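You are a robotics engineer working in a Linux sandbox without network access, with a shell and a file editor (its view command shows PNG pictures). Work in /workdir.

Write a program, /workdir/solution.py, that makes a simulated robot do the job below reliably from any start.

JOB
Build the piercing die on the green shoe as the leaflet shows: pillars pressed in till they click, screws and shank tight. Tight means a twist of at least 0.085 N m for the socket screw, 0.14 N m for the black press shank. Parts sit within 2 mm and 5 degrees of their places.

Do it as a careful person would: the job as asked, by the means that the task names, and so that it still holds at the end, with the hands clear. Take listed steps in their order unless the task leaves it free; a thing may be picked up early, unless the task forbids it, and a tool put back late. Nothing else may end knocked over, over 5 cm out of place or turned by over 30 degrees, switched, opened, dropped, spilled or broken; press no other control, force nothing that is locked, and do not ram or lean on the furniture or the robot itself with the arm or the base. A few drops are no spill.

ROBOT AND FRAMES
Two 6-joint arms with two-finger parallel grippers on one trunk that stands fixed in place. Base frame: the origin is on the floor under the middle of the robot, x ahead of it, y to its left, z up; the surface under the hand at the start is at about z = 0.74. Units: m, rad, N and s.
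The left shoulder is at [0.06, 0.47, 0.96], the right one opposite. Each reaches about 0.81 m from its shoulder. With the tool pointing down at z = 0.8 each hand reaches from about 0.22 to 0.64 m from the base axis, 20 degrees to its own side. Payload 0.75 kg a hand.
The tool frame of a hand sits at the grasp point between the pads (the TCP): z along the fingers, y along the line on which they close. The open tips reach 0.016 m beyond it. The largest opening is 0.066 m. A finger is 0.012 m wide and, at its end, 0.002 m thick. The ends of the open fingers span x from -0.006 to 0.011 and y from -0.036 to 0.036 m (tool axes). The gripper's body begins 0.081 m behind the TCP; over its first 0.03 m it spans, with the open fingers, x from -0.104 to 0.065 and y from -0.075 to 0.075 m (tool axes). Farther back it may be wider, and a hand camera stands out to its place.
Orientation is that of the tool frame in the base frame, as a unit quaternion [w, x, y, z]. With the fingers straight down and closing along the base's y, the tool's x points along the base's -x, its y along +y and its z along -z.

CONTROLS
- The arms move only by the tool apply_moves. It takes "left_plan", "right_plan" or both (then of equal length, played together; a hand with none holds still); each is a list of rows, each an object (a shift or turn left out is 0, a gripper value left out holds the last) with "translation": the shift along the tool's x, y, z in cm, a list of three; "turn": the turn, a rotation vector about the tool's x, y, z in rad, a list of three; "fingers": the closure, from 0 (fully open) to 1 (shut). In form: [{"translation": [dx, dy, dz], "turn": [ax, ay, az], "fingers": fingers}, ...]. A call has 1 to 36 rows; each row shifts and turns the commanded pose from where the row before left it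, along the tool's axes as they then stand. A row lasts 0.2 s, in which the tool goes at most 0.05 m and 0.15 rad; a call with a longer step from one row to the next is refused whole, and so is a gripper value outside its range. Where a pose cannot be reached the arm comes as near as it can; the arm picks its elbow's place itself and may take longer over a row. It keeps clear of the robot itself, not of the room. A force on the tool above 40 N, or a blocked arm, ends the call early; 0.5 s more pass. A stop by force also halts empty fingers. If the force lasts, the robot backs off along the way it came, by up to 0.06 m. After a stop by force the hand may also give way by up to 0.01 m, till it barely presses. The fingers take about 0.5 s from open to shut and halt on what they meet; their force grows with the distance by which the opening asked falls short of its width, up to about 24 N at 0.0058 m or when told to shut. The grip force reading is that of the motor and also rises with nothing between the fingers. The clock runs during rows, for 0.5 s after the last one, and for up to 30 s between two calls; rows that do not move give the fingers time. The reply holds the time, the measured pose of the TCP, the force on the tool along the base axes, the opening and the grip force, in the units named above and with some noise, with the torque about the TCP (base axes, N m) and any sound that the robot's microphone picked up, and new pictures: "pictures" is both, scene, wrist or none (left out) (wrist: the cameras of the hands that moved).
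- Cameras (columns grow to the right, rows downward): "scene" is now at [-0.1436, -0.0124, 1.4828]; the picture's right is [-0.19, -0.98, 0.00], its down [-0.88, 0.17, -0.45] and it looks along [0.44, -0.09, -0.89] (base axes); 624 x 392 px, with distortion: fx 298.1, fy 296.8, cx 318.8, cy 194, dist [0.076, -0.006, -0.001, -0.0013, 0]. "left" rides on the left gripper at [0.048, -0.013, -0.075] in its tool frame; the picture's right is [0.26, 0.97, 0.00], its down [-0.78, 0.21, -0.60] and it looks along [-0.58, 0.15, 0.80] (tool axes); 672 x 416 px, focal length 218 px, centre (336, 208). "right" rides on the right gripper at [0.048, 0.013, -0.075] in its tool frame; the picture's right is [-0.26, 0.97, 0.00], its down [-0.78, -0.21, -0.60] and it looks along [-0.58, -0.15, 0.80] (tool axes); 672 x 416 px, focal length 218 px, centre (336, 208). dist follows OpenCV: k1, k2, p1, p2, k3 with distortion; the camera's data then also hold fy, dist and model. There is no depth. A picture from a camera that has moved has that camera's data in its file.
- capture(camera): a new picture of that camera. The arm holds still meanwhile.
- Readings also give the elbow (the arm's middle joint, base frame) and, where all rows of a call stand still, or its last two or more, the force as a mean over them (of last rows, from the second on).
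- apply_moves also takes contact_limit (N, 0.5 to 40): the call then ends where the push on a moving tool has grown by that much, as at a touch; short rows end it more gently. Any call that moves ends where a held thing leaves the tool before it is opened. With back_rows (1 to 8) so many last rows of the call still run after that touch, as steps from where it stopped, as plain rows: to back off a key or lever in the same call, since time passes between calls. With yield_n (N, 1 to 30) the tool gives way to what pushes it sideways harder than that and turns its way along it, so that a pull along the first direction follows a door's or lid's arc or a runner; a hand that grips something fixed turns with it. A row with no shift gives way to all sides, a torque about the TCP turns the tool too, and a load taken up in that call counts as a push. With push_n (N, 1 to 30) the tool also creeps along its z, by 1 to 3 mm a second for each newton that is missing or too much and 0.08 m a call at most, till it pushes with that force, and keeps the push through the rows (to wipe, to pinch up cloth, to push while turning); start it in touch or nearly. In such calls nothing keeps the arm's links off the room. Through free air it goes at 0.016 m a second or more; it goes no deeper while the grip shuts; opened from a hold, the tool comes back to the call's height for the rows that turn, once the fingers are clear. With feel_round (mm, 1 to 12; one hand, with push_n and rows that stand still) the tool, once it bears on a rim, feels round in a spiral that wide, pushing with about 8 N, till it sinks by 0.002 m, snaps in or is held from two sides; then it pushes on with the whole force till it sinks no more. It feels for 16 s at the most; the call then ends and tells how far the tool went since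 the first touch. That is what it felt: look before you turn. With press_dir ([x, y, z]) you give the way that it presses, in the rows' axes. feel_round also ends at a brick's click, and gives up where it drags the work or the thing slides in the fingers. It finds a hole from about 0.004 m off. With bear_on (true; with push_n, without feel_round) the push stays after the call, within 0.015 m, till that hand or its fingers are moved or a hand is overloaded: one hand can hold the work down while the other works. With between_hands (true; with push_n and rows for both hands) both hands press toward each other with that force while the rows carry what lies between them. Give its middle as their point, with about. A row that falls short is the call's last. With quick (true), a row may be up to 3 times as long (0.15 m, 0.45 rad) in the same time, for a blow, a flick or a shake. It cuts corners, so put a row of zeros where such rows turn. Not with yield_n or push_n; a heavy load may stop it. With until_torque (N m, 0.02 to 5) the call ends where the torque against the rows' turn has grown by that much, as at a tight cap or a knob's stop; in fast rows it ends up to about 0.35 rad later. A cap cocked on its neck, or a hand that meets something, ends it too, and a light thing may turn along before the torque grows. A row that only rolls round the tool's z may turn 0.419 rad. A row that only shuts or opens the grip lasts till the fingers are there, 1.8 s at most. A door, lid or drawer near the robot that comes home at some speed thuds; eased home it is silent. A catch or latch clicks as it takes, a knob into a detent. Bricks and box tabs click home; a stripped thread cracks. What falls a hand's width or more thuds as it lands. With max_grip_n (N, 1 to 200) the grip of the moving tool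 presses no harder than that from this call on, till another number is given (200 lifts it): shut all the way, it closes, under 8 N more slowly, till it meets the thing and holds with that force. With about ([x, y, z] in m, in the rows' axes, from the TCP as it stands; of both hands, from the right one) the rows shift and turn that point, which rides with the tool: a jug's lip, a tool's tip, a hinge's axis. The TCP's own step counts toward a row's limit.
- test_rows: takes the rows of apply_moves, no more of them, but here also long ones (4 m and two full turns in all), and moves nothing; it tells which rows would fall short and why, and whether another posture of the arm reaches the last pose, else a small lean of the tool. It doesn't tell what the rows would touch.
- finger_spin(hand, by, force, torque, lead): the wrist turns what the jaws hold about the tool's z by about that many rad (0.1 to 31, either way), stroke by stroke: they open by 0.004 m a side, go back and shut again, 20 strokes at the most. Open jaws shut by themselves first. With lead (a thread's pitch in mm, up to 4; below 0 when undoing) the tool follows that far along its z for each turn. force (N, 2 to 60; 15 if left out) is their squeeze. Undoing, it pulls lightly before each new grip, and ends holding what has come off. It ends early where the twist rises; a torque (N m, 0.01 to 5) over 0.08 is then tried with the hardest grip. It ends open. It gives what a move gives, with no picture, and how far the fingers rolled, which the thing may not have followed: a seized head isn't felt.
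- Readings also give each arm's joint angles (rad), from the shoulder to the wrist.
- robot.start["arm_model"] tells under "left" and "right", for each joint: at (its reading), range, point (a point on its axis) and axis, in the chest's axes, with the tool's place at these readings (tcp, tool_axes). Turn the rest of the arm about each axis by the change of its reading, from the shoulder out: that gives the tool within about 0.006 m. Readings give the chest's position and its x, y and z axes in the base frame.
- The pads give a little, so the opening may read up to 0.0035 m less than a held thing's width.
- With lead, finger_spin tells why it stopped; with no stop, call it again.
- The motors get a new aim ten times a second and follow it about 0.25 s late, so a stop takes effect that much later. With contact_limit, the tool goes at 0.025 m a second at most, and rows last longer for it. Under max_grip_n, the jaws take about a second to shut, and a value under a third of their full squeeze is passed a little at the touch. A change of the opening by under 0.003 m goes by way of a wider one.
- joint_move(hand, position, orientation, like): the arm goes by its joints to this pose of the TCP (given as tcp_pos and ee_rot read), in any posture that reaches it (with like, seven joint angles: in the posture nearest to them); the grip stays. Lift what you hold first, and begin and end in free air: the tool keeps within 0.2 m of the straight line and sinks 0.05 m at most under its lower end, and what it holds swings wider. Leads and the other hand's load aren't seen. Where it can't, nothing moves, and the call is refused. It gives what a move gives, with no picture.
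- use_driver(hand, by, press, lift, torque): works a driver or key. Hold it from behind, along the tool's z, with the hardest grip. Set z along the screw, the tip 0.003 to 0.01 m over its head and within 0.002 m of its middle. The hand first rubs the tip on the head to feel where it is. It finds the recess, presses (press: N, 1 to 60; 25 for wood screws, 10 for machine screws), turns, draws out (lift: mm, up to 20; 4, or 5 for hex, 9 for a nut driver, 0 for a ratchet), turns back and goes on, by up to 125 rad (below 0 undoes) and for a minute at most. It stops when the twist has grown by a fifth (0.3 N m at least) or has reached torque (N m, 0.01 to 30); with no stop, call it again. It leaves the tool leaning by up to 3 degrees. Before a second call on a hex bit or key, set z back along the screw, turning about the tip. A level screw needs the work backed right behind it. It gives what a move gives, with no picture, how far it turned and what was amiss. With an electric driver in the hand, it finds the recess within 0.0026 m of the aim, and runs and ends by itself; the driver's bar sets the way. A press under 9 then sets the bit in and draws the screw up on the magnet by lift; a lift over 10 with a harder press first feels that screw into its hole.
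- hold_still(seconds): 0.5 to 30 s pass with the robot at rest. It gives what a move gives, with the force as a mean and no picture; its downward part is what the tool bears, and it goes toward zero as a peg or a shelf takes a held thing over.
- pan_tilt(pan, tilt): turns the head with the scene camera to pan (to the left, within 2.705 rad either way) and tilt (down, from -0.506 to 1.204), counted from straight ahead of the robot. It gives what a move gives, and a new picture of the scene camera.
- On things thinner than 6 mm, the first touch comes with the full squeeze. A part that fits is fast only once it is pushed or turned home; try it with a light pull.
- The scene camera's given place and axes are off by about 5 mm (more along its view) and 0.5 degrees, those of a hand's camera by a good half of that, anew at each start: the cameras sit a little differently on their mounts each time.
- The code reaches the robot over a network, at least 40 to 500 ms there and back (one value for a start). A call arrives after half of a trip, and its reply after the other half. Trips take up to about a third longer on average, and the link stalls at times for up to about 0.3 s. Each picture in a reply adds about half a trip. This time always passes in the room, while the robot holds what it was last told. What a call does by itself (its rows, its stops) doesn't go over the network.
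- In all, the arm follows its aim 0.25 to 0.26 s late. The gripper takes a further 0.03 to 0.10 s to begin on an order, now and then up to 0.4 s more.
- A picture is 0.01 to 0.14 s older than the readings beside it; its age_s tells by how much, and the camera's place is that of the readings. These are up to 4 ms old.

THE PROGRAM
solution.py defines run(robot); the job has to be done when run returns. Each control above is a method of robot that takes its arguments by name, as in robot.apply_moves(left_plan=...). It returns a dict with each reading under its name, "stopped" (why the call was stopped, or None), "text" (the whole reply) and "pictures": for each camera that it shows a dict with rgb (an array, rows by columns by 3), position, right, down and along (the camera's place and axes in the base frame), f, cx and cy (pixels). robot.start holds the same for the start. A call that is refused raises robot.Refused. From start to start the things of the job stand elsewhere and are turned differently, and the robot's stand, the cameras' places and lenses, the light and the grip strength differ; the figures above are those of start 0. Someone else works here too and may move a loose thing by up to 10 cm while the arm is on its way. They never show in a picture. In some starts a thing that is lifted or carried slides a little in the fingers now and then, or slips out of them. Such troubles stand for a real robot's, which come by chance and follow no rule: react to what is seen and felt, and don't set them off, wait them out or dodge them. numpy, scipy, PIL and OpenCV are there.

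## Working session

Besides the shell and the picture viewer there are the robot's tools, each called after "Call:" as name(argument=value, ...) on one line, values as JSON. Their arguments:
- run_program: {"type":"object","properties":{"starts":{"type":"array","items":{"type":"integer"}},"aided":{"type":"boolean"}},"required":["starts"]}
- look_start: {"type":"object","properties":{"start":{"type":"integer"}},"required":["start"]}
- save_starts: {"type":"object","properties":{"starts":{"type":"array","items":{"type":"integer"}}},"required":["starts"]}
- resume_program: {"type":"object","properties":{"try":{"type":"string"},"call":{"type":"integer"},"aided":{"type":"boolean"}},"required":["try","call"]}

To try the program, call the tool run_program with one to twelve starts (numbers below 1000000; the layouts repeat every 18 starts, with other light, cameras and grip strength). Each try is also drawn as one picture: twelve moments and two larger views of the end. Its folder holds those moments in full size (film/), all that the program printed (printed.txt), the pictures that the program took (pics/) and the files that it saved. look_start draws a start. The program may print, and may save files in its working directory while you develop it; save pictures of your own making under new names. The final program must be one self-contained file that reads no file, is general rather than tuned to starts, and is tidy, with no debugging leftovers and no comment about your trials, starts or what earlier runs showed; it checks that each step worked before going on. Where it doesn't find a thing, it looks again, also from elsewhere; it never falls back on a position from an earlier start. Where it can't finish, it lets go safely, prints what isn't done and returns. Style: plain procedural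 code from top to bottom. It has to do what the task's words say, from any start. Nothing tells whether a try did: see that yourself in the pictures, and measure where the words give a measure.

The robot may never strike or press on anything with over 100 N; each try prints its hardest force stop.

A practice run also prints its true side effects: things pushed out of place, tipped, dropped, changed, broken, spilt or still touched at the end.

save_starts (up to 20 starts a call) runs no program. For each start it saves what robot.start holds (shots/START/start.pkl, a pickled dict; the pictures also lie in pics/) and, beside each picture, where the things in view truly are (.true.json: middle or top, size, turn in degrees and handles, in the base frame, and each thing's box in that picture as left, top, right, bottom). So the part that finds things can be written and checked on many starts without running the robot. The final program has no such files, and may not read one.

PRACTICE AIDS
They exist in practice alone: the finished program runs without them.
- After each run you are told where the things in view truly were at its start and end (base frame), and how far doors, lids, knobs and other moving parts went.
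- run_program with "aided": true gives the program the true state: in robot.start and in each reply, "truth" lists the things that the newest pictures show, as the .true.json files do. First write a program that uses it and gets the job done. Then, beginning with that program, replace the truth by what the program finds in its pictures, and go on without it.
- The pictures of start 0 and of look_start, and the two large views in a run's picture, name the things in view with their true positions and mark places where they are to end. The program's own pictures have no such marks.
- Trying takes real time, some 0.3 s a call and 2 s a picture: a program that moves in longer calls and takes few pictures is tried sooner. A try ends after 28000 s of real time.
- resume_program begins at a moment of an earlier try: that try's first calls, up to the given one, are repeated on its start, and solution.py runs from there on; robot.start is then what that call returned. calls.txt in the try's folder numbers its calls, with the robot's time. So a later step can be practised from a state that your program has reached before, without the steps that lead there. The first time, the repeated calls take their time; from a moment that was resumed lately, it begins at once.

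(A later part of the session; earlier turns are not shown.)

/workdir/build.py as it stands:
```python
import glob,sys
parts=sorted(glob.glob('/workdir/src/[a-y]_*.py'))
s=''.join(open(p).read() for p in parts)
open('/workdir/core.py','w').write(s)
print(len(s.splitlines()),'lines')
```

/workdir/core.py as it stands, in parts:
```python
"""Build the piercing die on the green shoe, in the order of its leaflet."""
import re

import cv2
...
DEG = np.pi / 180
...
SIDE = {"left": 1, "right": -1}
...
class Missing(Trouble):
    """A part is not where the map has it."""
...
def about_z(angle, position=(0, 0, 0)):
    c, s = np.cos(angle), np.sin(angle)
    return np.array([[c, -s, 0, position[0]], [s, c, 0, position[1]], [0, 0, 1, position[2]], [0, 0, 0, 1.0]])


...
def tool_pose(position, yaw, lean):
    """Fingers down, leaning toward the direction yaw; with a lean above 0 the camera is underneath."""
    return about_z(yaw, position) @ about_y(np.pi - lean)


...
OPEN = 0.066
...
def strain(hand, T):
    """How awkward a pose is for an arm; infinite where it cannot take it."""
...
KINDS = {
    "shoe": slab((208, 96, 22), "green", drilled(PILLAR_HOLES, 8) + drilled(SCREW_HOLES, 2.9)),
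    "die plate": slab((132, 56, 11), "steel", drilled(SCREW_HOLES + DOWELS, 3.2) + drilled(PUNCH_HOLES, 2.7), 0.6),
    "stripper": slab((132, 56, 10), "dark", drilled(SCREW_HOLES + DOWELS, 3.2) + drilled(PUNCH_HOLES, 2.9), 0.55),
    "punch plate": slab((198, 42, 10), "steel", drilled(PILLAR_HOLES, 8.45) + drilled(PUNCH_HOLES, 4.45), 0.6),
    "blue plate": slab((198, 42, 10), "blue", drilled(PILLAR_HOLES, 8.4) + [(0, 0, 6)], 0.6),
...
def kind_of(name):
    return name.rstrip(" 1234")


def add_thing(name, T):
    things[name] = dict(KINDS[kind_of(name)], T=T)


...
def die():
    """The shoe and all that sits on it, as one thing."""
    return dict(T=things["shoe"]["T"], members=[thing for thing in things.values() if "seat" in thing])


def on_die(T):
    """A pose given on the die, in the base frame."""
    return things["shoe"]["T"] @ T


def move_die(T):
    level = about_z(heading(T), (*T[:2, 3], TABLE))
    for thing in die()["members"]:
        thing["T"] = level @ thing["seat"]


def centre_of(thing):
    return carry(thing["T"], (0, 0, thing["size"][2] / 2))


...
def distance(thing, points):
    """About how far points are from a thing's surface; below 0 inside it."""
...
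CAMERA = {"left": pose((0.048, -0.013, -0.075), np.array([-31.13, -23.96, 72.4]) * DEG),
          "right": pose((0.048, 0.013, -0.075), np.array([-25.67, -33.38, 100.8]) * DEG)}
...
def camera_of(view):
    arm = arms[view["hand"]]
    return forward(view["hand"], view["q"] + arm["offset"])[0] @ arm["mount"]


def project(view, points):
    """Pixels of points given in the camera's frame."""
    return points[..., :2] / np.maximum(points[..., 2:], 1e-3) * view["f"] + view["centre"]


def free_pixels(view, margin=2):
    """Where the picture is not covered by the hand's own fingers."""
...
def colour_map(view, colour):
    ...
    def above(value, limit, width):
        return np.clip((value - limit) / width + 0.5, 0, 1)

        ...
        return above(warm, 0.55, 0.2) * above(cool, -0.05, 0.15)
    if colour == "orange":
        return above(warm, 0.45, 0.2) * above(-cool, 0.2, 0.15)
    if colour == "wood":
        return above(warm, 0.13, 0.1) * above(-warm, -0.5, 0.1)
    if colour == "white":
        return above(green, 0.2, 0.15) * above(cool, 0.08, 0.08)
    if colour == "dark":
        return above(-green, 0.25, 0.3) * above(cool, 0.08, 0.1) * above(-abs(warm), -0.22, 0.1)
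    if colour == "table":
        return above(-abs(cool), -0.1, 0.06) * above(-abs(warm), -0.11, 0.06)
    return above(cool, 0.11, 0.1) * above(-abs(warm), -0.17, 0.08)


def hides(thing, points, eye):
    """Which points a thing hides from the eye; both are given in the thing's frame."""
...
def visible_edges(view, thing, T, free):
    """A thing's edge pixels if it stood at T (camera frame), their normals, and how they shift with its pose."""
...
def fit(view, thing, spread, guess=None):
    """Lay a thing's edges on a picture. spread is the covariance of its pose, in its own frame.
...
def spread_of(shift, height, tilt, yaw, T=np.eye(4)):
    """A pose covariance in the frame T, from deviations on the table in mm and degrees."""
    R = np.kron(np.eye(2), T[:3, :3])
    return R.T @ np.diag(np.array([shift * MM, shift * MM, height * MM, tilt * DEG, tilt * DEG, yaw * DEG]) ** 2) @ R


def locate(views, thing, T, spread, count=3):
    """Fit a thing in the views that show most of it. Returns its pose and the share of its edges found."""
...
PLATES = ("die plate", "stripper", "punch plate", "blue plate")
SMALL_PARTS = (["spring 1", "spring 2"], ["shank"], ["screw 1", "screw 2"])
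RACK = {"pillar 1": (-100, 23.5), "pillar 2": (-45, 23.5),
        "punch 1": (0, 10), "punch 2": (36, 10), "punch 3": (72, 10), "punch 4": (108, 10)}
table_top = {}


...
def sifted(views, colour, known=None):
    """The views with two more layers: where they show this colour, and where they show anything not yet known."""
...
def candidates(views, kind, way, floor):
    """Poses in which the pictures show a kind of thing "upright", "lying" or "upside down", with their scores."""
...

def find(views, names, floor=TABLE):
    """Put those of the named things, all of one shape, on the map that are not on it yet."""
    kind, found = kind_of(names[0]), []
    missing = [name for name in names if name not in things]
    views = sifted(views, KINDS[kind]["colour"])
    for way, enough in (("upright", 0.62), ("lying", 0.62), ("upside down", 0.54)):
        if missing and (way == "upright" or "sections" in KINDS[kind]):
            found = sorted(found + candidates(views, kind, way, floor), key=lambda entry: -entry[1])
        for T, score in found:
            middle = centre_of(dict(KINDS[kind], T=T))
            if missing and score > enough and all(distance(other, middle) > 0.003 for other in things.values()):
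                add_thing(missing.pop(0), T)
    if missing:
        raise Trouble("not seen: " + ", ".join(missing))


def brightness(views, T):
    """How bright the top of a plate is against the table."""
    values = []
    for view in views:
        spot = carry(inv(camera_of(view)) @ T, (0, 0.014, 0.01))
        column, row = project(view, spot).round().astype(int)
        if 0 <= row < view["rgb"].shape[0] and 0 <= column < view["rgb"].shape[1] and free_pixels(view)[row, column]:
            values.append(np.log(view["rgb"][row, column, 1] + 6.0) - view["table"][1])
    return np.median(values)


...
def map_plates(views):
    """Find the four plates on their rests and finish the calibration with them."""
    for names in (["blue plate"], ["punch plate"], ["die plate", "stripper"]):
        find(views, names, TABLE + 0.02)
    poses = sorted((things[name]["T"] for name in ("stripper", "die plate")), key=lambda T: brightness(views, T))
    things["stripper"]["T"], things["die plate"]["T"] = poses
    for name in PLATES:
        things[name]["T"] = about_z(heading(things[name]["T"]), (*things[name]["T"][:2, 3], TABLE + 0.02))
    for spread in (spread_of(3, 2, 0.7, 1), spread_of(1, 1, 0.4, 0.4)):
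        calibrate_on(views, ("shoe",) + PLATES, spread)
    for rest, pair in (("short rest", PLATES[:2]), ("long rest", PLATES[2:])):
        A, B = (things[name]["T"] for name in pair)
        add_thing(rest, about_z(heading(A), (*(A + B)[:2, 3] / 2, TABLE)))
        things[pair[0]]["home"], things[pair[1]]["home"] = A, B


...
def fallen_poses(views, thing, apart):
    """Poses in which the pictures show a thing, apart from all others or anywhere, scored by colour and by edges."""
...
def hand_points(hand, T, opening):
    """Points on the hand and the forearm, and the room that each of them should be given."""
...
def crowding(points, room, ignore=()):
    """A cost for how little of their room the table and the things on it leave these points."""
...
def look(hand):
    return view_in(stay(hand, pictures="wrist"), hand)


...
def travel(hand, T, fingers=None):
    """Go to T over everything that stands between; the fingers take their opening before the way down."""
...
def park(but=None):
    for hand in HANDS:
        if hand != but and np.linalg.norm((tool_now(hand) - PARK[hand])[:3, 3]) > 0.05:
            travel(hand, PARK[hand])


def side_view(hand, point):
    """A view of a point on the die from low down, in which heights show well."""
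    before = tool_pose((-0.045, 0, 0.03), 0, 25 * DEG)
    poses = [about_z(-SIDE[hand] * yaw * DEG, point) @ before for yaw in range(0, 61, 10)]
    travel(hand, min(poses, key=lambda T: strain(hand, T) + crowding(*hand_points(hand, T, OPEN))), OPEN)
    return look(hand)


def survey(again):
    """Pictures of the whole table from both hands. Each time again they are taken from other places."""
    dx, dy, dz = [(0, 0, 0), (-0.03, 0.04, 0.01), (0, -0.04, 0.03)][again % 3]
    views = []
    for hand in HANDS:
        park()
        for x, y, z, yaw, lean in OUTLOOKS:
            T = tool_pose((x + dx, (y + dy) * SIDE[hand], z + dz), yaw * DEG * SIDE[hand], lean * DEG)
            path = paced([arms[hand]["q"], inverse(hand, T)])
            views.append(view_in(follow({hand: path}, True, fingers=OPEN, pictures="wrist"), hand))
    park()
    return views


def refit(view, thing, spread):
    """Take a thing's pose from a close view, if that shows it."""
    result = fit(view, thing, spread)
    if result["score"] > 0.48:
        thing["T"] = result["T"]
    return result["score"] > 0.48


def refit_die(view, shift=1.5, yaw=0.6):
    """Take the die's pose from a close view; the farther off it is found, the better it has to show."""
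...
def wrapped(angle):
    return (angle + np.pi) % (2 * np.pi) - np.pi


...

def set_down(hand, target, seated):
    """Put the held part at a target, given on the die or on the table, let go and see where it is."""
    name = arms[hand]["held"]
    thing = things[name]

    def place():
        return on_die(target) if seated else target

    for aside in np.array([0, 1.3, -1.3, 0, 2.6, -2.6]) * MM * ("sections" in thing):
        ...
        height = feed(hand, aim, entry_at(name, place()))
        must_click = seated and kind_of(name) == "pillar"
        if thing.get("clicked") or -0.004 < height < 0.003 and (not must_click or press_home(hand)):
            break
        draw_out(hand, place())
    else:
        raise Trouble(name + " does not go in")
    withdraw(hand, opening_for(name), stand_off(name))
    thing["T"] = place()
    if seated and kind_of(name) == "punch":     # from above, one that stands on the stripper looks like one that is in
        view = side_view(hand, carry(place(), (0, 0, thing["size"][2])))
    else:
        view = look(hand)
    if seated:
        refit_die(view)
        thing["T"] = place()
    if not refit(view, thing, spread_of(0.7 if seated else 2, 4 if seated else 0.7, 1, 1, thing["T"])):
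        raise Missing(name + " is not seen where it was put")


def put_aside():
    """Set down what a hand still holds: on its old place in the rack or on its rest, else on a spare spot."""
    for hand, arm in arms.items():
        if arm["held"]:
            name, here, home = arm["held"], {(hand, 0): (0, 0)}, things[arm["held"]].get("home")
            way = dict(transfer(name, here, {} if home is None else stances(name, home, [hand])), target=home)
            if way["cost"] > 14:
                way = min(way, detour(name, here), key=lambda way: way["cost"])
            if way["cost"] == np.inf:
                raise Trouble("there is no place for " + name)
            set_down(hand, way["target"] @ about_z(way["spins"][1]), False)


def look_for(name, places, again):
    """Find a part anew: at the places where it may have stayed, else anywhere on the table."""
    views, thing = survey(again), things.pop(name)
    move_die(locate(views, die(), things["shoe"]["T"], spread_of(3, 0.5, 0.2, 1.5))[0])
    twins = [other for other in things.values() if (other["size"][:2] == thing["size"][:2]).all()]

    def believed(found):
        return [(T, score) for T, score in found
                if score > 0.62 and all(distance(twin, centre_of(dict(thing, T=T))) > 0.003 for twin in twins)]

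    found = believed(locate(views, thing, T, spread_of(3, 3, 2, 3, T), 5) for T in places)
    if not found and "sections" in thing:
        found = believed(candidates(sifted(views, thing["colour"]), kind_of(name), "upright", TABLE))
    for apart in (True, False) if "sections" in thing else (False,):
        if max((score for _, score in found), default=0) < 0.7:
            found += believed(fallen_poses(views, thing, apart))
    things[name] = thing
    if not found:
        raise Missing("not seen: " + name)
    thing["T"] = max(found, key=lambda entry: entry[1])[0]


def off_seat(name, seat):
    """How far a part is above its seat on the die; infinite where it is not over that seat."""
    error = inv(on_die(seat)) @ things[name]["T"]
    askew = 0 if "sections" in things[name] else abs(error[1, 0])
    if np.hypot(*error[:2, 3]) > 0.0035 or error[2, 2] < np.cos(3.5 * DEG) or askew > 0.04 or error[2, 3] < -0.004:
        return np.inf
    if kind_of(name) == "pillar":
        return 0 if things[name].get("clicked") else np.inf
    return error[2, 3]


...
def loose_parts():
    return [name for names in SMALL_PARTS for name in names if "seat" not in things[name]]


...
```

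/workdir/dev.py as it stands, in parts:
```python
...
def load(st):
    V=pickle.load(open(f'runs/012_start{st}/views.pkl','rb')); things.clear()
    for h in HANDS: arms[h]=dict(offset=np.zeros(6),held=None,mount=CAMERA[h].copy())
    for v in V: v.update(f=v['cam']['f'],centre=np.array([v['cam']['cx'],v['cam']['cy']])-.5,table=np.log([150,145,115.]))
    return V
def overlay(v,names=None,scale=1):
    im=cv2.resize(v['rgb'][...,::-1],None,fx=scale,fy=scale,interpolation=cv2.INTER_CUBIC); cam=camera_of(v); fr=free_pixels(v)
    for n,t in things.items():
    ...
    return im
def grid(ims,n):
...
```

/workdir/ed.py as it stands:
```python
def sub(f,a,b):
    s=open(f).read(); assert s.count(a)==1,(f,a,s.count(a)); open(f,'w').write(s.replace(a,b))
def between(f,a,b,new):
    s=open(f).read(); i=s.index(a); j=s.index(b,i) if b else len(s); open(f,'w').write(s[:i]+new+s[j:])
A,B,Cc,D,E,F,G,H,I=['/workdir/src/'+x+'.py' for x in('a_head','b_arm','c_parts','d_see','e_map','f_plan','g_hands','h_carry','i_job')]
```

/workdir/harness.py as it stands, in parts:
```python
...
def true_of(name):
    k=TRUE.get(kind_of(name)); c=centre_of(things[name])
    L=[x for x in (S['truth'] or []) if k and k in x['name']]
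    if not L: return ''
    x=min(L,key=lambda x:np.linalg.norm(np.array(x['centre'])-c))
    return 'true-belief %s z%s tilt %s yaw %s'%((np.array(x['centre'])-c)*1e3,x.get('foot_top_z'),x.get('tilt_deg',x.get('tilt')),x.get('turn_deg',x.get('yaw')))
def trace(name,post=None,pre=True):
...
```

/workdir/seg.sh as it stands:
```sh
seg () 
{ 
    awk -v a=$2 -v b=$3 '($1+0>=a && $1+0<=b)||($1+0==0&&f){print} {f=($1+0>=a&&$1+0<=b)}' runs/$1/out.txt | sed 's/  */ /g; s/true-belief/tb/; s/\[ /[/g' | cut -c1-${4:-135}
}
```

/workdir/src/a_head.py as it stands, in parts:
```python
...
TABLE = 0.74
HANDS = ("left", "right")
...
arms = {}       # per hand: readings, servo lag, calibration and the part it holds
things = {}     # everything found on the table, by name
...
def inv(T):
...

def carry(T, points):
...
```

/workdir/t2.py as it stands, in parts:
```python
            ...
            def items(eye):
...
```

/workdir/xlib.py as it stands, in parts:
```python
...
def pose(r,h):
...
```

```bash
cd /workdir && cat t39.py | head -40; cat dev.py | head -50; . seg.sh; seg 035_start96 225 303 125 | grep -vE "= (dip|move)" | head -50
```

```text
from lost import *
from t31 import why
STEP={k:[s for s in STEPS if s[0]==k] for k in set(s[0] for s in STEPS)}
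for f in [f for a in sys.argv[1:] for f in sorted(glob.glob(f'runs/{a}.pkl'))]:
    name,places,V,tr=load_lost(f); C.survey=lambda again:V; cache='v/'+f[5:].replace('/','_')
    if os.path.exists(cache): t=pickle.load(open(cache,'rb')); things.update(t)
    else: C.look_for(name,places,0); pickle.dump(things,open(cache,'wb'))
    n=sum('seat' in t and kind_of(k)==kind_of(name) for k,t in things.items()); _,seat,early=STEP[kind_of(name)][n]
    t0=time.time(); print(f[5:],name,np.round(centre_of(things[name])*1e3),things[name]['T'][:3,2])
    try: w=best_way(name,raised(seat_at(*seat),early*MM)); G=things[name]['T']@about_z(w['spins'][0])@w['grasp']; print('   ',w['hand'],'cost %.1f'%w['cost'],w['seated'],'tool z',G[:3,2],'tool y',G[:3,1],'%.0fs'%(time.time()-t0))
    except Trouble as e: print('   ',e); why(name,top=2)
import pickle,json,time,sys
import core as C
from core import *
np.set_printoptions(precision=2,suppress=True,linewidth=200)
STARTS=[0,1,2,4,5,6,7,8,10,12,13,16]
def load(st):
    V=pickle.load(open(f'runs/012_start{st}/views.pkl','rb')); things.clear()
    for h in HANDS: arms[h]=dict(offset=np.zeros(6),held=None,mount=CAMERA[h].copy())
    for v in V: v.update(f=v['cam']['f'],centre=np.array([v['cam']['cx'],v['cam']['cy']])-.5,table=np.log([150,145,115.]))
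    return V
def overlay(v,names=None,scale=1):
    im=cv2.resize(v['rgb'][...,::-1],None,fx=scale,fy=scale,interpolation=cv2.INTER_CUBIC); cam=camera_of(v); fr=free_pixels(v)
    for n,t in things.items():
        if names and n not in names: continue
        for p in visible_edges(v,t,inv(cam)@t['T'],fr)[0]: cv2.circle(im,tuple((((p+.5)*scale-.5)*8).astype(int)),4*(scale>1),(0,0,255) if t['colour']!='red' else (255,255,0),-1,shift=3)
    return im
def grid(ims,n):
    ims=ims+[ims[0]*0]*(-len(ims)%n); return np.vstack([np.hstack(ims[i:i+n]) for i in range(0,len(ims),n)])
 225 697 = stir 3.0 2.5 [-1.1 -1. 33.8] tilt 0.8 F[1. -4. 1.] tz-0.02 o55.8
 226 698 = feed 0.3
 230 703 fit die s0.92 n198 [-0.4 0.3 0. ] tb [7.6 -1.5 11. ] z
 230 703 fit stripper s0.87 n261 [-0.1 1. 0.7 -0.2 -0. 0. ] tb [7.7 -1.6 -0.7] z[0.773, 0.783] tilt 0 yaw -93.0
 230 703 = off_seat 0.7
 230 703 == STATE step 2 screw
 230 703 bring screw 2 [-57. 21. 15.] 6.0 <function screw_down at 0x7efebf221ee0>
 230 703 pick_up screw 2 left c0.0 lean 5
 233 724 fit screw 2 s0.82 n54 [-0.3 -0.6 -0.1 0. -0. 0. ] tb [8.1 -3.1 -0.1] z[0.74, 0.774] tilt 0 yaw 93.0
 233 724 = settle 2.3
 238 731 draw_out left [479.9 117.1 740.2]
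 240 733 held screw 2 0.80 0.81 0.91 [1.8 -0.7 -5.1 0.5 0.7 -0. ] tb [5.7 -1.5 5.3] z[0.756, 0.791] tilt 1 yaw 93.0
 240 733 set_down left [-57. 21. 21.] True
 243 739 held screw 2 0.80 [0.1 -0. -0.1 0.2 -0. -0. ] tb [5.3 -0.4 3.9] z[0.81, 0.844] tilt 1 yaw 77.0
 243 739 fit die s0.85 n330 [0.2 0.6 0.1] tb [7.4 -2.2 11. ] z
 243 739 feed left [373.1 19.2 761. ] 21.5
 246 742 = trim [-57.1 21.1 46.7] tilt 0.2 F[-2. 3. 3.] tz0.04 o8.5
 250 750 = stir 1.5 2.5 [-60.6 20.7 38.6] tilt 0.8 F[-7. 10. 4.] tz0.01 o8.7
 252 755 = stir 2.0 2.5 [-61.1 21.2 38.3] tilt 0.8 F[-7. 9. 5.] tz-0.01 o8.7
 253 756 = feed 17.2
 253 756 draw_out left [373.1 19.2 761. ]
 257 762 held screw 2 0.82 [-0.1 -0.3 0. -0.2 -0.1 -0. ] tb [5.4 -0.6 5. ] z[0.809, 0.844] tilt 1 yaw 81.0
 257 762 fit die s0.84 n320 [-0.1 0.3 -0. ] tb [7.5 -2.4 11. ] z
 257 762 feed left [373.8 18.4 761. ] 21.5
 260 765 = trim [-55.4 22.1 44.1] tilt 0.3 F[-5. 9. 3.] tz-0.02 o8.7
 263 771 = stir 1.5 2.5 [-56.4 20.8 38.3] tilt 0.5 F[-0. 1. 9.] tz-0.02 o8.7
 265 776 = stir 2.0 2.5 [-57.6 20.9 38.1] tilt 0.8 F[-11. 15. 4.] tz0.02 o8.6
 266 778 = feed 17.1
 266 778 draw_out left [373.1 19.4 761. ]
 270 783 held screw 2 0.85 [0.1 0. 0.1 0. 0.1 0. ] tb [5. 0.1 4.3] z[0.81, 0.845] tilt 1 yaw 84.0
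 270 783 fit die s0.84 n327 [-0. -0.2 0. ] tb [7.5 -2.3 11. ] z
 270 783 feed left [372.3 20.4 761. ] 21.5
 273 787 = trim [-57.8 20.2 44.8] tilt 0.2 F[-2. 4. 2.] tz-0.02 o8.6
 275 791 = stir 1.5 2.5 [-58.1 19.3 38.4] tilt 0.5 F[-3. 5. 5.] tz-0.05 o8.6
 277 797 = stir 2.0 2.5 [-57.9 20.1 38. ] tilt 0.4 F[-6. 9. 4.] tz0.04 o8.6
 278 798 = feed 16.9
 278 798 draw_out left [373. 19.3 761. ]
 282 804 held screw 2 0.78 0.82 [-0.5 0.9 0.1 0.1 1.9 -0. ] tb [5.7 -0.1 5.2] z[0.811, 0.846] tilt 1 yaw 86.0
 282 804 fit die s0.84 n333 [-0.2 0.2 -0. ] tb [7.6 -2.5 11. ] z
 282 804 feed left [372.9 19.5 761. ] 21.5
 283 806 = trim [-56.2 21.1 46.3] tilt 0.1 F[-1. 1. 4.] tz-0.02 o8.6
 286 812 = stir 1.5 2.5 [-58.4 18.7 38.1] tilt 0.8 F[-3. 3. 6.] tz-0.04 o8.4
 288 818 = stir 2.0 2.5 [-57.9 19.1 38. ] tilt 0.6 F[-2. 3. 6.] tz0.06 o8.4
 289 819 = feed 17.0
 289 819 draw_out left [372.9 19.5 761. ]
 293 824 held screw 2 0.82 [-0. 0.2 0.1 0.1 0.3 -0. ] tb [5.7 -0.4 5. ] z[0.81, 0.844] tilt 1 yaw 86.0
 293 824 fit die s0.83 n332 [0.1 0.1 0. ] tb [7.6 -2.6 11. ] z
 293 824 feed left [374.4 17.5 761. ] 21.5
 295 827 = trim [-53.8 23.7 45.8] tilt 0.5 F[2. -4. 5.] tz-0.02 o8.4
 299 832 = feed -1.5
```

```bash
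cd /workdir && cat > t52.py <<'E'
"""offline mapping on the first survey of a logged run"""
import glob,sys
from dev import *
def survey_views(run,first=0):
    ns=sorted(int(p.split('/')[-1][:-4]) for p in glob.glob(f'runs/{run}/views/*.pkl'))[24*first:24*first+24]; V=[]
    for n in ns:
        v,a,t=pickle.load(open(f'runs/{run}/views/{n}.pkl','rb')); v['rgb']=cv2.imdecode(v['rgb'],1); V.append(v)
    return V
def fresh():
    things.clear(); add_thing("base", pose((-0.006, 0, TABLE)))
    for h in HANDS: arms[h]=dict(offset=np.zeros(6),held=None,mount=CAMERA[h].copy())
def verbose():
    oc=C.candidates
    def cand(views,kind,way,floor):
        r=oc(views,kind,way,floor)
        if 'sections' in KINDS[kind]: print('  ',kind,way,[(np.round(T[:2,3]*1e3).tolist(),round(float(s),2)) for T,s in r])
        return r
    C.candidates=cand
if __name__=='__main__':
    verbose()
    for run in sys.argv[1:]:
        V=survey_views(run); fresh(); print(run)
        try:
            for st in (map_shoe, map_table, map_plates, map_rack, map_block, map_small_parts): st(V)
        except Trouble as e: print(e)
        r=table_top['rim'][:,0]; print('   rim',r.min(0),r.max(0),'leaflet',things['leaflet']['T'][:2,3],'margins',{n:round(cv2.pointPolygonTest(table_top['rim'],tuple(map(float,things[n]['T'][:2,3])),True),3) for n in things if kind_of(n) in('screw','shank','spring')})
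E
time python t52.py 035_start105 037_start112
```

```text
035_start105
   spring upright [([284.0, -173.0], 0.93), ([581.0, -91.0], 0.95)]
   shank upright [([559.0, -440.0], 0.45), ([566.0, -457.0], 0.43), ([245.0, -10.0], 0.31)]
   shank lying [([605.0, -480.0], 0.3), ([591.0, -170.0], 0.37), ([543.0, -421.0], 0.46), ([557.0, -435.0], 0.44)]
   shank upside down [([560.0, -444.0], 0.55), ([565.0, -457.0], 0.38), ([245.0, -10.0], 0.22)]
   screw upright [([242.0, -11.0], 0.71), ([602.0, -170.0], 0.89)]
   rim [ 0.19 -0.65] [0.75 0.53] leaflet [ 0.67 -0.01] margins {'spring 1': 0.17, 'spring 2': 0.089, 'shank': 0.191, 'screw 1': 0.149, 'screw 2': 0.047}
037_start112
   spring upright [([381.0, -74.0], 0.81), ([395.0, -241.0], 0.89)]
   shank upright [([521.0, -428.0], 0.65), ([512.0, -412.0], 0.31)]
   screw upright [([324.0, -251.0], 0.71), ([512.0, -320.0], 0.78), ([446.0, -284.0], 0.42)]
   rim [ 0.24 -0.65] [0.79 0.49] leaflet [ 0.71 -0.08] margins {'spring 1': 0.148, 'spring 2': 0.135, 'shank': 0.222, 'screw 1': 0.265, 'screw 2': 0.078}
real	0m17.526s
user	0m25.628s
sys	0m1.866s
```

```bash
cd /workdir && grep -n "shank" runs/035_start105/out.txt | sed 's/  */ /g; s/true-belief/tb/' | cut -c1-150 | head -20; cat > t53.py <<'E'
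from t52 import *
run=sys.argv[1]; V=survey_views(run); fresh()
for st in (map_shoe, map_table, map_plates, map_rack, map_block): st(V)
p=np.array([float(sys.argv[2]),float(sys.argv[3]),TABLE]); T=pose(p); ims=[]
S=sifted(V,'dark')
for i,v in enumerate(V):
    n=len(visible_edges(v,KINDS['shank'],inv(camera_of(v))@T,free_pixels(v))[0])
    if n>12:
        r=fit(v,KINDS['shank'],spread_of(2,.7,.3,.01),T); print(i,n,round(r['score'],2),np.round(r['T'][:2,3]*1e3))
        u=project(v,carry(inv(camera_of(v))@T,(0,0,.025))).astype(int); s=4
        pad=lambda im:cv2.copyMakeBorder(im,200,200,200,200,0)[200+(u[1]-30)*s:200+(u[1]+30)*s,200+(u[0]-30)*s:200+(u[0]+30)*s]
        L=S[i]['layers']; L=cv2.resize(cv2.merge([L[...,1]//3,L[...,0],L[...,0]]),None,fx=s,fy=s)
        ims.append(np.vstack([pad(overlay(v,None,s)),pad(L)]))
cv2.imwrite('v/a.png',grid(ims,6))
E
python t53.py 035_start105 .558 -.434
```

```text
9: 30 115 shank [ 560. -444. 765.] NOT UPRIGHT
5 28 0.51 [ 558. -434.]
6 30 0.52 [ 558. -434.]
14 13 0.0 [ 558. -434.]
15 26 0.91 [ 555. -434.]
16 42 0.77 [ 555. -434.]
19 17 0.51 [ 557. -434.]
20 14 0.85 [ 557. -435.]
23 30 0.76 [ 555. -434.]
```

View /workdir/v/a.png

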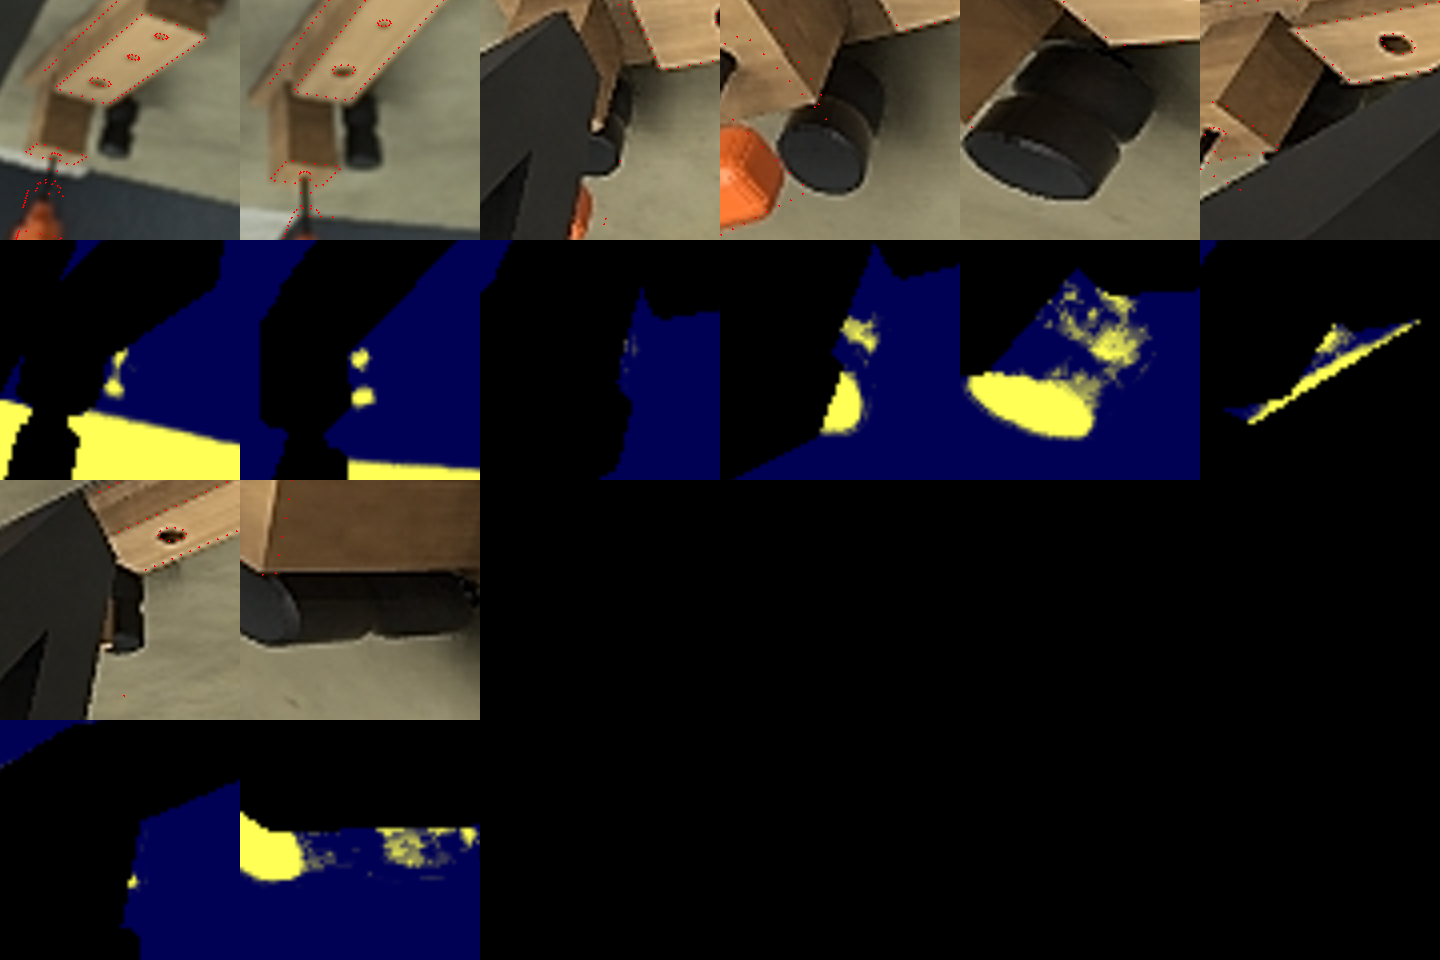

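```bash
cd /workdir && cat > t54.py <<'E'
"""margins of small-part detection on all logged first surveys (mapping before small parts is cached)"""
from t52 import *
import os,re
def truth(run):
    st=int(run.split('start')[1])%18; out={}
    for f in glob.glob(f'shots/{st}/pics/*.true.json'):
        j=json.load(open(f))
        for x in (j if isinstance(j,list) else j['things']):
            for k in('spring','shank','screw'):
                if k in x['name'] and abs(x['centre'][1])<.6: out[k,tuple(np.round(x['centre'][:2],2))]=np.array(x['centre'])
    return out
def mapped(run):
    V=survey_views(run); c=f'v/map_{run}.pkl'; fresh()
    if os.path.exists(c):
        a,t,tt=pickle.load(open(c,'rb')); arms.update(a); things.clear(); things.update(t); table_top.update(tt)
    else:
        for st in (map_shoe, map_table, map_plates, map_rack, map_block): st(V)
        pickle.dump((arms,things,table_top),open(c,'wb'))
    return V
if __name__=='__main__':
  oc=C.candidates; L=[]
  def cand(views,kind,way,floor):
    r=oc(views,kind,way,floor); L.extend((kind,way,T,s) for T,s in r); return r
  runs=[p.split('/')[1] for a in sys.argv[3:] for p in sorted(glob.glob(f'runs/{a}/views'))]
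  for run in runs[int(sys.argv[1])::int(sys.argv[2])]:
    if not os.path.exists(f'runs/{run}/views/10.pkl'): continue
    C.candidates=oc
    try: V=mapped(run)
    except Trouble as e: print(run,'EARLY',e); continue
    C.candidates=cand; L.clear(); msg=''
    for names in SMALL_PARTS:
        try: find(V,names)
        except Trouble as e: msg+=str(e)
    got=[(n,w,s) for n,t in things.items() for k,w,T,s in L if T is t['T']]
    cs=[centre_of(things[n]) for n,_,_ in got]
    false=[(round(float(s),2),k,w[:3]) for k,w,T,s in L if not any(kind_of(n)==k and np.linalg.norm(centre_of(dict(KINDS[k],T=T))-c)<.012 for (n,_,_),c in zip(got,cs))]
    print(run[:3],run[9:],'L%d'%(int(run.split('start')[1])%18),' '.join('%s%s%.2f'%(n[:2],'' if w=='upright' else w[:3].upper(),s) for n,w,s in got),'false',max(false,default=''),msg,flush=True)
E
(python t54.py 0 2 '03[3-7]_*' > v/o0.txt & python t54.py 1 2 '03[3-7]_*' > v/o1.txt; wait; cat v/o0.txt v/o1.txt | sort -k3,3V > v/before.txt; cat v/before.txt)
```

```text
033 54 L0 sp0.78 sp0.74 sh0.60 sc0.79 sc0.74 false (0.34, 'shank', 'lyi') 
034 0 L0 sp0.92 sp0.92 sh0.76 sc0.90 sc0.85 false  
035 90 L0 sp0.90 sp0.89 sh0.71 sc0.88 sc0.83 false (0.33, 'screw', 'upr') 
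033 55 L1 sp0.88 spUPS0.62 sh0.88 sc0.78 sc0.72 false (0.32, 'screw', 'upr') 
034 55 L1 sp0.90 sp0.61 sh0.88 sc0.79 sc0.70 false  
035 91 L1 sp0.91 sp0.85 sh0.88 sc0.87 sc0.83 false  
034 2 L2 sp0.87 sp0.83 sh0.69 sc0.74 sc0.71 false (0.34, 'screw', 'upr') 
037 110 L2 sp0.88 sp0.87 sh0.69 sc0.79 sc0.71 false (0.27, 'screw', 'upr') 
034 75 L3 sp0.93 sp0.91 sh0.83 sc0.85 sc0.78 false (0.36, 'screw', 'upr') 
035 93 L3 sp0.90 sp0.89 sh0.73 sc0.86 sc0.81 false  
037 111 L3 sp0.91 sp0.91 sh0.86 sc0.90 sc0.88 false (0.5, 'screw', 'upr') 
035 94 L4 sp0.94 sp0.88 sh0.84 sc0.91 sc0.82 false (0.34, 'shank', 'upr') 
037 112 L4 sp0.89 sp0.81 sh0.64 sc0.78 sc0.71 false (0.42, 'screw', 'upr') 
033 59 L5 sp0.88 sp0.87 sh0.72 sc0.85 sc0.83 false  
034 77 L5 sp0.87 sp0.78 sh0.64 sc0.81 sc0.80 false (0.47, 'screw', 'upr') 
034 78 L6 sp0.89 sp0.85 sh0.87 sc0.87 sc0.79 false (0.34, 'shank', 'upr') 
035 96 L6 sp0.90 sp0.89 sh0.80 sc0.83 sc0.83 false (0.47, 'screw', 'upr') 
037 114 L6 sp0.90 sp0.88 sh0.65 sc0.88 sc0.79 false (0.32, 'shank', 'upr') 
034 79 L7 sp0.93 sp0.85 sh0.84 sc0.89 sc0.81 false  
035 97 L7 sp0.94 sp0.85 sh0.79 sc0.83 sc0.83 false (0.41, 'screw', 'upr') 
033 62 L8 sp0.87 sp0.80 sh0.73 sc0.85 sc0.78 false (0.43, 'spring', 'upr') 
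037 116 L8 sp0.74 sp0.69 sh0.75 sc0.72 sc0.70 false (0.33, 'spring', 'upr') 
034 81 L9 sp0.91 sp0.90 sh0.78 sc0.86 sc0.86 false  
035 99 L9 sp0.90 sp0.84 sh0.78 sc0.81 sc0.79 false  
037 117 L9 sp0.92 sp0.87 sh0.79 sc0.87 sc0.84 false (0.28, 'screw', 'upr') 
034 82 L10 sp0.95 sp0.88 sh0.88 sc0.84 sc0.82 false (0.33, 'shank', 'upr') 
035 100 L10 sp0.95 sp0.93 sh0.84 sc0.89 sc0.84 false (0.52, 'screw', 'upr') 
037 118 L10 sp0.91 sp0.85 sh0.86 sc0.86 sc0.86 false (0.28, 'shank', 'upr') 
035 101 L11 sp0.81 sp0.80 sh0.58 sc0.76 sc0.73 false (0.39, 'screw', 'upr') 
037 119 L11 sp0.93 sp0.87 sh0.62 sc0.80 sc0.79 false (0.39, 'shank', 'lyi') 
033 66 L12 sp0.92 sp0.86 shLYI0.69 sc0.88 sc0.86 false (0.46, 'shank', 'upr') 
034 12 L12 sp0.96 sp0.90 shLYI0.75 sc0.89 sc0.87 false (0.44, 'shank', 'upr') 
037 120 L12 sp0.81 sp0.73 shLYI0.69 sc0.78 sc0.77 false (0.46, 'shank', 'upr') 
034 85 L13 sp0.92 sp0.82 sh0.78 sc0.85 sc0.71 false  
037 121 L13 sp0.91 sp0.84 sh0.81 sc0.78 sc0.67 false  
035 104 L14 sp0.94 sp0.88 sh0.86 sc0.84 sc0.82 false  
037 122 L14 sp0.93 sp0.90 sh0.87 sc0.89 sc0.85 false  
035 105 L15 sp0.95 sp0.93 shUPS0.55 sc0.89 sc0.71 false (0.47, 'shank', 'lyi') 
033 70 L16 sp0.93 sp0.78 sh0.86 sc0.89 sc0.88 false (0.41, 'spring', 'upr') 
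034 70 L16 sp0.91 sp0.74 sh0.85 sc0.86 sc0.81 false (0.33, 'spring', 'upr') 
037 124 L16 sp0.90 sp0.74 sh0.87 sc0.87 sc0.70 false (0.33, 'spring', 'upr') 
035 107 L17 sp0.86 sp0.66 sh0.75 sc0.75 sc0.55 false (0.47, 'screw', 'upr') 
```

```bash
cd /workdir && cat > e6.py <<'E'
from ed import *
sub(D,'''        return above(-green, 0.25, 0.3) * above(cool, 0.08, 0.1) * above(-abs(warm), -0.22, 0.1)''',
'''        black = above(-green, 1.25, 0.5)      # black takes on the tint of what stands near it
        return above(-green, 0.25, 0.3) * above(cool, 0.08 - 0.2 * black, 0.1) * above(-abs(warm), -0.22, 0.1)''')
between(E,'def find(','def brightness','''def top_score(found):
    return max((score for _, score in found), default=0.0)


def resting_poses(views, kind, floor=TABLE):
    """Poses, with their scores, in which the pictures show one more thing of a kind at rest on a floor."""
    thing, found = KINDS[kind], []
    views = sifted(views, thing["colour"])
    for way in ("upright", "lying", "upside down")[:1 + len(thing.get("sections", ()))]:
        if top_score(found) < LIKELY:
            found += [(T, score) for T, score in candidates(views, kind, way, floor)
                      if all(distance(other, centre_of(dict(thing, T=T))) > 0.003 for other in things.values())]
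    return found


def likeliest(name, found):
    if top_score(found) < LIKELY:
        raise Missing("not seen: " + name)
    return max(found, key=lambda entry: entry[1])[0]


def seek(views, name, poses):
    """The likeliest of the poses(views) of a part. What the pictures leave in doubt is looked at from close by."""
    visited = []
    while True:
        found = sorted(poses(views), key=lambda entry: -entry[1])
        spots = [centre_of(dict(KINDS[kind_of(name)], T=T)) for T, score in found if score > 0.25]
        spots = [spot for spot in spots if all(np.linalg.norm(spot - other) > 0.04 for other in visited)]
        if top_score(found) > SURE or not spots or len(visited) == (1 if top_score(found) > LIKELY else 3) <= len(visited):
            return likeliest(name, found)
        visited.append(spots[0])
        views = views + close_views(spots[0])


''')
sub(E,'''        if top_score(found) > SURE or not spots or len(visited) == (1 if top_score(found) > LIKELY else 3) <= len(visited):
''','''        if top_score(found) > SURE or not spots or len(visited) == 3:
''')
sub(E,'''table_top = {}
''','''LIKELY, SURE = 0.6, 0.7     # scores above which a part is taken to be there, and without a closer look
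table_top = {}
''')
sub(E,'''SMALL_PARTS = (["spring 1", "spring 2"], ["shank"], ["screw 1", "screw 2"])''','''SMALL_PARTS = ("spring 1", "spring 2", "shank", "screw 1", "screw 2")''')
sub(E,'''    for names in (["blue plate"], ["punch plate"], ["die plate", "stripper"]):
        find(views, names, TABLE + 0.02)
''','''    for name, kind in zip(PLATES[::-1], ("blue plate", "punch plate", "die plate", "die plate")):
        if name not in things:
            add_thing(name, likeliest(name, resting_poses(views, kind, TABLE + 0.02)))
''')
sub(E,'''    for names in SMALL_PARTS:
        find(views, names)
''','''    for name in SMALL_PARTS:
        if name not in things:
            add_thing(name, seek(views, name, lambda views: resting_poses(views, kind_of(name))))
''')
sub(I,'''[name for names in SMALL_PARTS for name in names if "seat" not in things[name]]''','''[name for name in SMALL_PARTS if "seat" not in things[name]]''')
sub(G,'''def survey(again):''','''def close_views(point):
    """Pictures of a point from close by, from up to three sides."""
    options, views = [], []
    for hand, yaw, lean, rise in itertools.product(HANDS, np.arange(-8, 8) * np.pi / 8, (0, 20, 40), (0.08, 0.12, 0.16)):
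        T = about_z(yaw, point) @ tool_pose((-0.05 - 0.001 * lean, 0, rise), 0, lean * DEG)
        if strain(hand, T) < 4:
            eye = (T @ arms[hand]["mount"])[:3, 3]
            hidden = any(hides(thing, carry(inv(thing["T"]), [point]), carry(inv(thing["T"]), eye))[0]
                         for thing in things.values())
            options.append((strain(hand, T) + crowding(*hand_points(hand, T, OPEN)) + 40 * rise + 6 * hidden, hand, yaw, T))
    while options and len(views) < 3:
        cost, hand, yaw, T = min(options, key=lambda option: option[0])
        if cost > 16:
            break
        park(but=hand)
        travel(hand, T, OPEN)
        views.append(look(hand))
        options = [option for option in options if abs(wrapped(option[2] - yaw)) > 0.7]
    return views


def survey(again):''')
sub(A,'import re\n','import itertools\nimport re\n')
between(H,'def look_for(','def off_seat','''def look_for(name, places, again):
    """Find a part anew: at the places where it may have stayed, else anywhere on the table."""
    views, thing = survey(again), things.pop(name)
    twins = [other for other in things.values() if (other["size"][:2] == thing["size"][:2]).all()]

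    def unclaimed(found):
        return [(T, score) for T, score in found
                if all(distance(twin, centre_of(dict(thing, T=T))) > 0.003 for twin in twins)]

    def poses(views):
        found = unclaimed(locate(views, thing, T, spread_of(3, 3, 2, 3, T), 5) for T in places)
        if top_score(found) < LIKELY and "sections" in thing:
            found += unclaimed(candidates(sifted(views, thing["colour"]), kind_of(name), "upright", TABLE))
        for apart in (True, False) if "sections" in thing else (False,):
            if top_score(found) < SURE:
                found += unclaimed(fallen_poses(views, thing, apart))
        return found

    try:
        move_die(locate(views, die(), things["shoe"]["T"], spread_of(3, 0.5, 0.2, 1.5))[0])
        thing["T"] = seek(views, name, poses)
    finally:
        things[name] = thing


''')
between(H,'''    thing["T"] = place()
    if seated and kind_of(name) == "punch":''','def put_aside','''    thing["T"] = place()
    if not (seen_on_die(hand, name, target) if seated else refit(look(hand), thing, spread_of(2, 0.7, 1, 1, target))):
        raise Missing(name + " is not seen where it was put")


''')
sub(H,'''def set_down(''','''def seen_on_die(hand, name, target):
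    """Measure a part that was put at a target on the die: from above and, where that leaves doubt, from the side.

    From above, a punch that stands on the stripper looks like one that is in. Returns whether the part was seen."""
    thing = things[name]

    def seen_in(view):
        refit_die(view)
        thing["T"] = on_die(target)
        return refit(view, thing, spread_of(0.7, 4, 1, 1, thing["T"]))

    if kind_of(name) != "punch" and seen_in(look(hand)) and abs(off_seat(name, target)) < 0.0025:
        return True
    return seen_in(side_view(hand, carry(on_die(target), (0, 0, thing["size"][2]))))


def set_down(''')
between(G,'def side_view(','def close_views','''def side_view(hand, point):
    """A view of a point on the die from low down, in which heights show well."""
    poses = [about_z(-SIDE[hand] * yaw * DEG, point) @ tool_pose((-0.015 - rise, 0, rise), 0, 25 * DEG)
             for yaw in range(0, 61, 10) for rise in (0.03, 0.05, 0.08, 0.12)]
    travel(hand, min(poses, key=lambda T: strain(hand, T) + crowding(*hand_points(hand, T, OPEN)) + 60 * T[2, 3]), OPEN)
    return look(hand)


''')
E
python e6.py && python build.py && awk 'length>120{print FILENAME":"FNR": "$0}' core.py
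python - <<'E'
s=open('/workdir/t54.py').read()
s=s.replace('''    for names in SMALL_PARTS:
        try: find(V,names)
''','''    C.close_views=lambda p:[]
    for name in SMALL_PARTS:
        try: add_thing(name,likeliest(name,resting_poses(V,kind_of(name))))
''')
open('/workdir/t54.py','w').write(s)
E
rm v/map_*.pkl; (python t54.py 0 2 '03[3-7]_*' > v/o0.txt & python t54.py 1 2 '03[3-7]_*' > v/o1.txt; wait; cat v/o0.txt v/o1.txt | sort -k3,3V > v/after.txt; cat v/after.txt)
```

```text
2014 lines
core.py:1308:     for hand, yaw, lean, rise in itertools.product(HANDS, np.arange(-8, 8) * np.pi / 8, (0, 20, 40), (0.08, 0.12, 0.16)):
core.py:1314:             options.append((strain(hand, T) + crowding(*hand_points(hand, T, OPEN)) + 40 * rise + 6 * hidden, hand, yaw, T))
033 54 L0 sp0.78 sp0.74 sc0.79 sc0.74 false (0.58, 'shank', 'upr') not seen: shank
034 0 L0 sp0.92 sp0.92 sh0.76 sc0.90 sc0.84 false (0.39, 'screw', 'upr') 
035 90 L0 sp0.90 sp0.89 sh0.71 sc0.89 sc0.83 false (0.35, 'screw', 'upr') 
033 55 L1 sp0.88 sp0.62 sh0.88 sc0.78 sc0.72 false (0.32, 'screw', 'upr') 
034 55 L1 sp0.90 sp0.61 sh0.88 sc0.79 sc0.70 false  
035 91 L1 sp0.91 sp0.85 sh0.88 sc0.87 sc0.83 false (0.5, 'screw', 'upr') 
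034 2 L2 sp0.87 sp0.83 sh0.65 sc0.74 sc0.71 false (0.44, 'screw', 'upr') 
037 110 L2 sp0.88 sp0.87 sh0.68 sc0.79 sc0.71 false (0.26, 'screw', 'upr') 
034 75 L3 sp0.93 sp0.91 sh0.84 sc0.85 sc0.78 false (0.37, 'screw', 'upr') 
035 93 L3 sp0.90 sp0.89 sh0.78 sc0.86 sc0.81 false (0.39, 'screw', 'upr') 
037 111 L3 sp0.91 sp0.91 sh0.85 sc0.90 sc0.88 false (0.49, 'screw', 'upr') 
035 94 L4 sp0.94 sp0.88 sh0.84 sc0.91 sc0.82 false (0.31, 'shank', 'upr') 
037 112 L4 sp0.89 sp0.80 sh0.65 sc0.78 sc0.71 false (0.43, 'screw', 'upr') 
033 59 L5 sp0.88 sp0.87 sh0.70 sc0.85 sc0.83 false  
034 77 L5 sp0.87 sp0.78 sh0.67 sc0.81 sc0.80 false (0.47, 'screw', 'upr') 
034 78 L6 sp0.88 sp0.85 sh0.87 sc0.87 sc0.79 false (0.32, 'shank', 'upr') 
035 96 L6 sp0.90 sp0.89 sh0.82 sc0.83 sc0.83 false (0.47, 'screw', 'upr') 
037 114 L6 sp0.90 sp0.88 sh0.65 sc0.88 sc0.79 false  
034 79 L7 sp0.93 sp0.85 sh0.84 sc0.89 sc0.81 false (0.36, 'screw', 'upr') 
035 97 L7 sp0.94 sp0.85 sh0.80 sc0.83 sc0.83 false (0.48, 'screw', 'upr') 
033 62 L8 sp0.87 sp0.81 sh0.75 sc0.85 sc0.78 false (0.51, 'screw', 'upr') 
037 116 L8 sp0.74 sp0.69 sh0.76 sc0.72 sc0.71 false (0.4, 'screw', 'upr') 
034 81 L9 sp0.91 sp0.90 sh0.79 sc0.88 sc0.86 false (0.29, 'shank', 'upr') 
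035 99 L9 sp0.90 sp0.84 sh0.79 sc0.81 sc0.79 false  
037 117 L9 sp0.92 sp0.87 sh0.79 sc0.87 sc0.84 false (0.27, 'screw', 'upr') 
034 82 L10 sp0.95 sp0.88 sh0.88 sc0.84 sc0.82 false  
035 100 L10 sp0.95 sp0.93 sh0.82 sc0.89 sc0.84 false (0.53, 'screw', 'upr') 
037 118 L10 sp0.91 sp0.88 sh0.86 sc0.86 sc0.86 false (0.38, 'screw', 'upr') 
035 101 L11 sp0.81 sp0.80 sc0.76 sc0.73 false (0.54, 'shank', 'upr') not seen: shank
037 119 L11 sp0.93 sp0.87 sh0.62 sc0.80 sc0.79 false (0.49, 'screw', 'upr') 
033 66 L12 sp0.92 sp0.86 shLYI0.70 sc0.89 sc0.86 false (0.49, 'screw', 'upr') 
034 12 L12 sp0.96 sp0.90 shLYI0.75 sc0.89 sc0.87 false (0.42, 'shank', 'upr') 
037 120 L12 sp0.81 sp0.75 shLYI0.72 sc0.78 sc0.77 false (0.4, 'shank', 'upr') 
034 85 L13 sp0.92 sp0.82 sh0.82 sc0.85 sc0.83 false (0.46, 'screw', 'upr') 
037 121 L13 sp0.91 sp0.84 sh0.79 sc0.78 sc0.67 false (0.49, 'screw', 'upr') 
035 104 L14 sp0.94 sp0.88 sh0.86 sc0.82 sc0.82 false  
037 122 L14 sp0.93 sp0.90 sh0.87 sc0.88 sc0.85 false  
035 105 L15 sp0.95 sp0.93 sh0.63 sc0.89 sc0.71 false (0.47, 'shank', 'upr') 
033 70 L16 sp0.93 sp0.79 sh0.86 sc0.89 sc0.87 false (0.43, 'spring', 'upr') 
034 70 L16 sp0.91 sp0.74 sh0.85 sc0.86 sc0.81 false (0.33, 'spring', 'upr') 
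037 124 L16 sp0.90 sp0.74 sh0.87 sc0.87 sc0.70 false (0.33, 'spring', 'upr') 
035 107 L17 sp0.86 sp0.66 sh0.75 sc0.75 scUPS0.63 false (0.55, 'screw', 'upr') 
```

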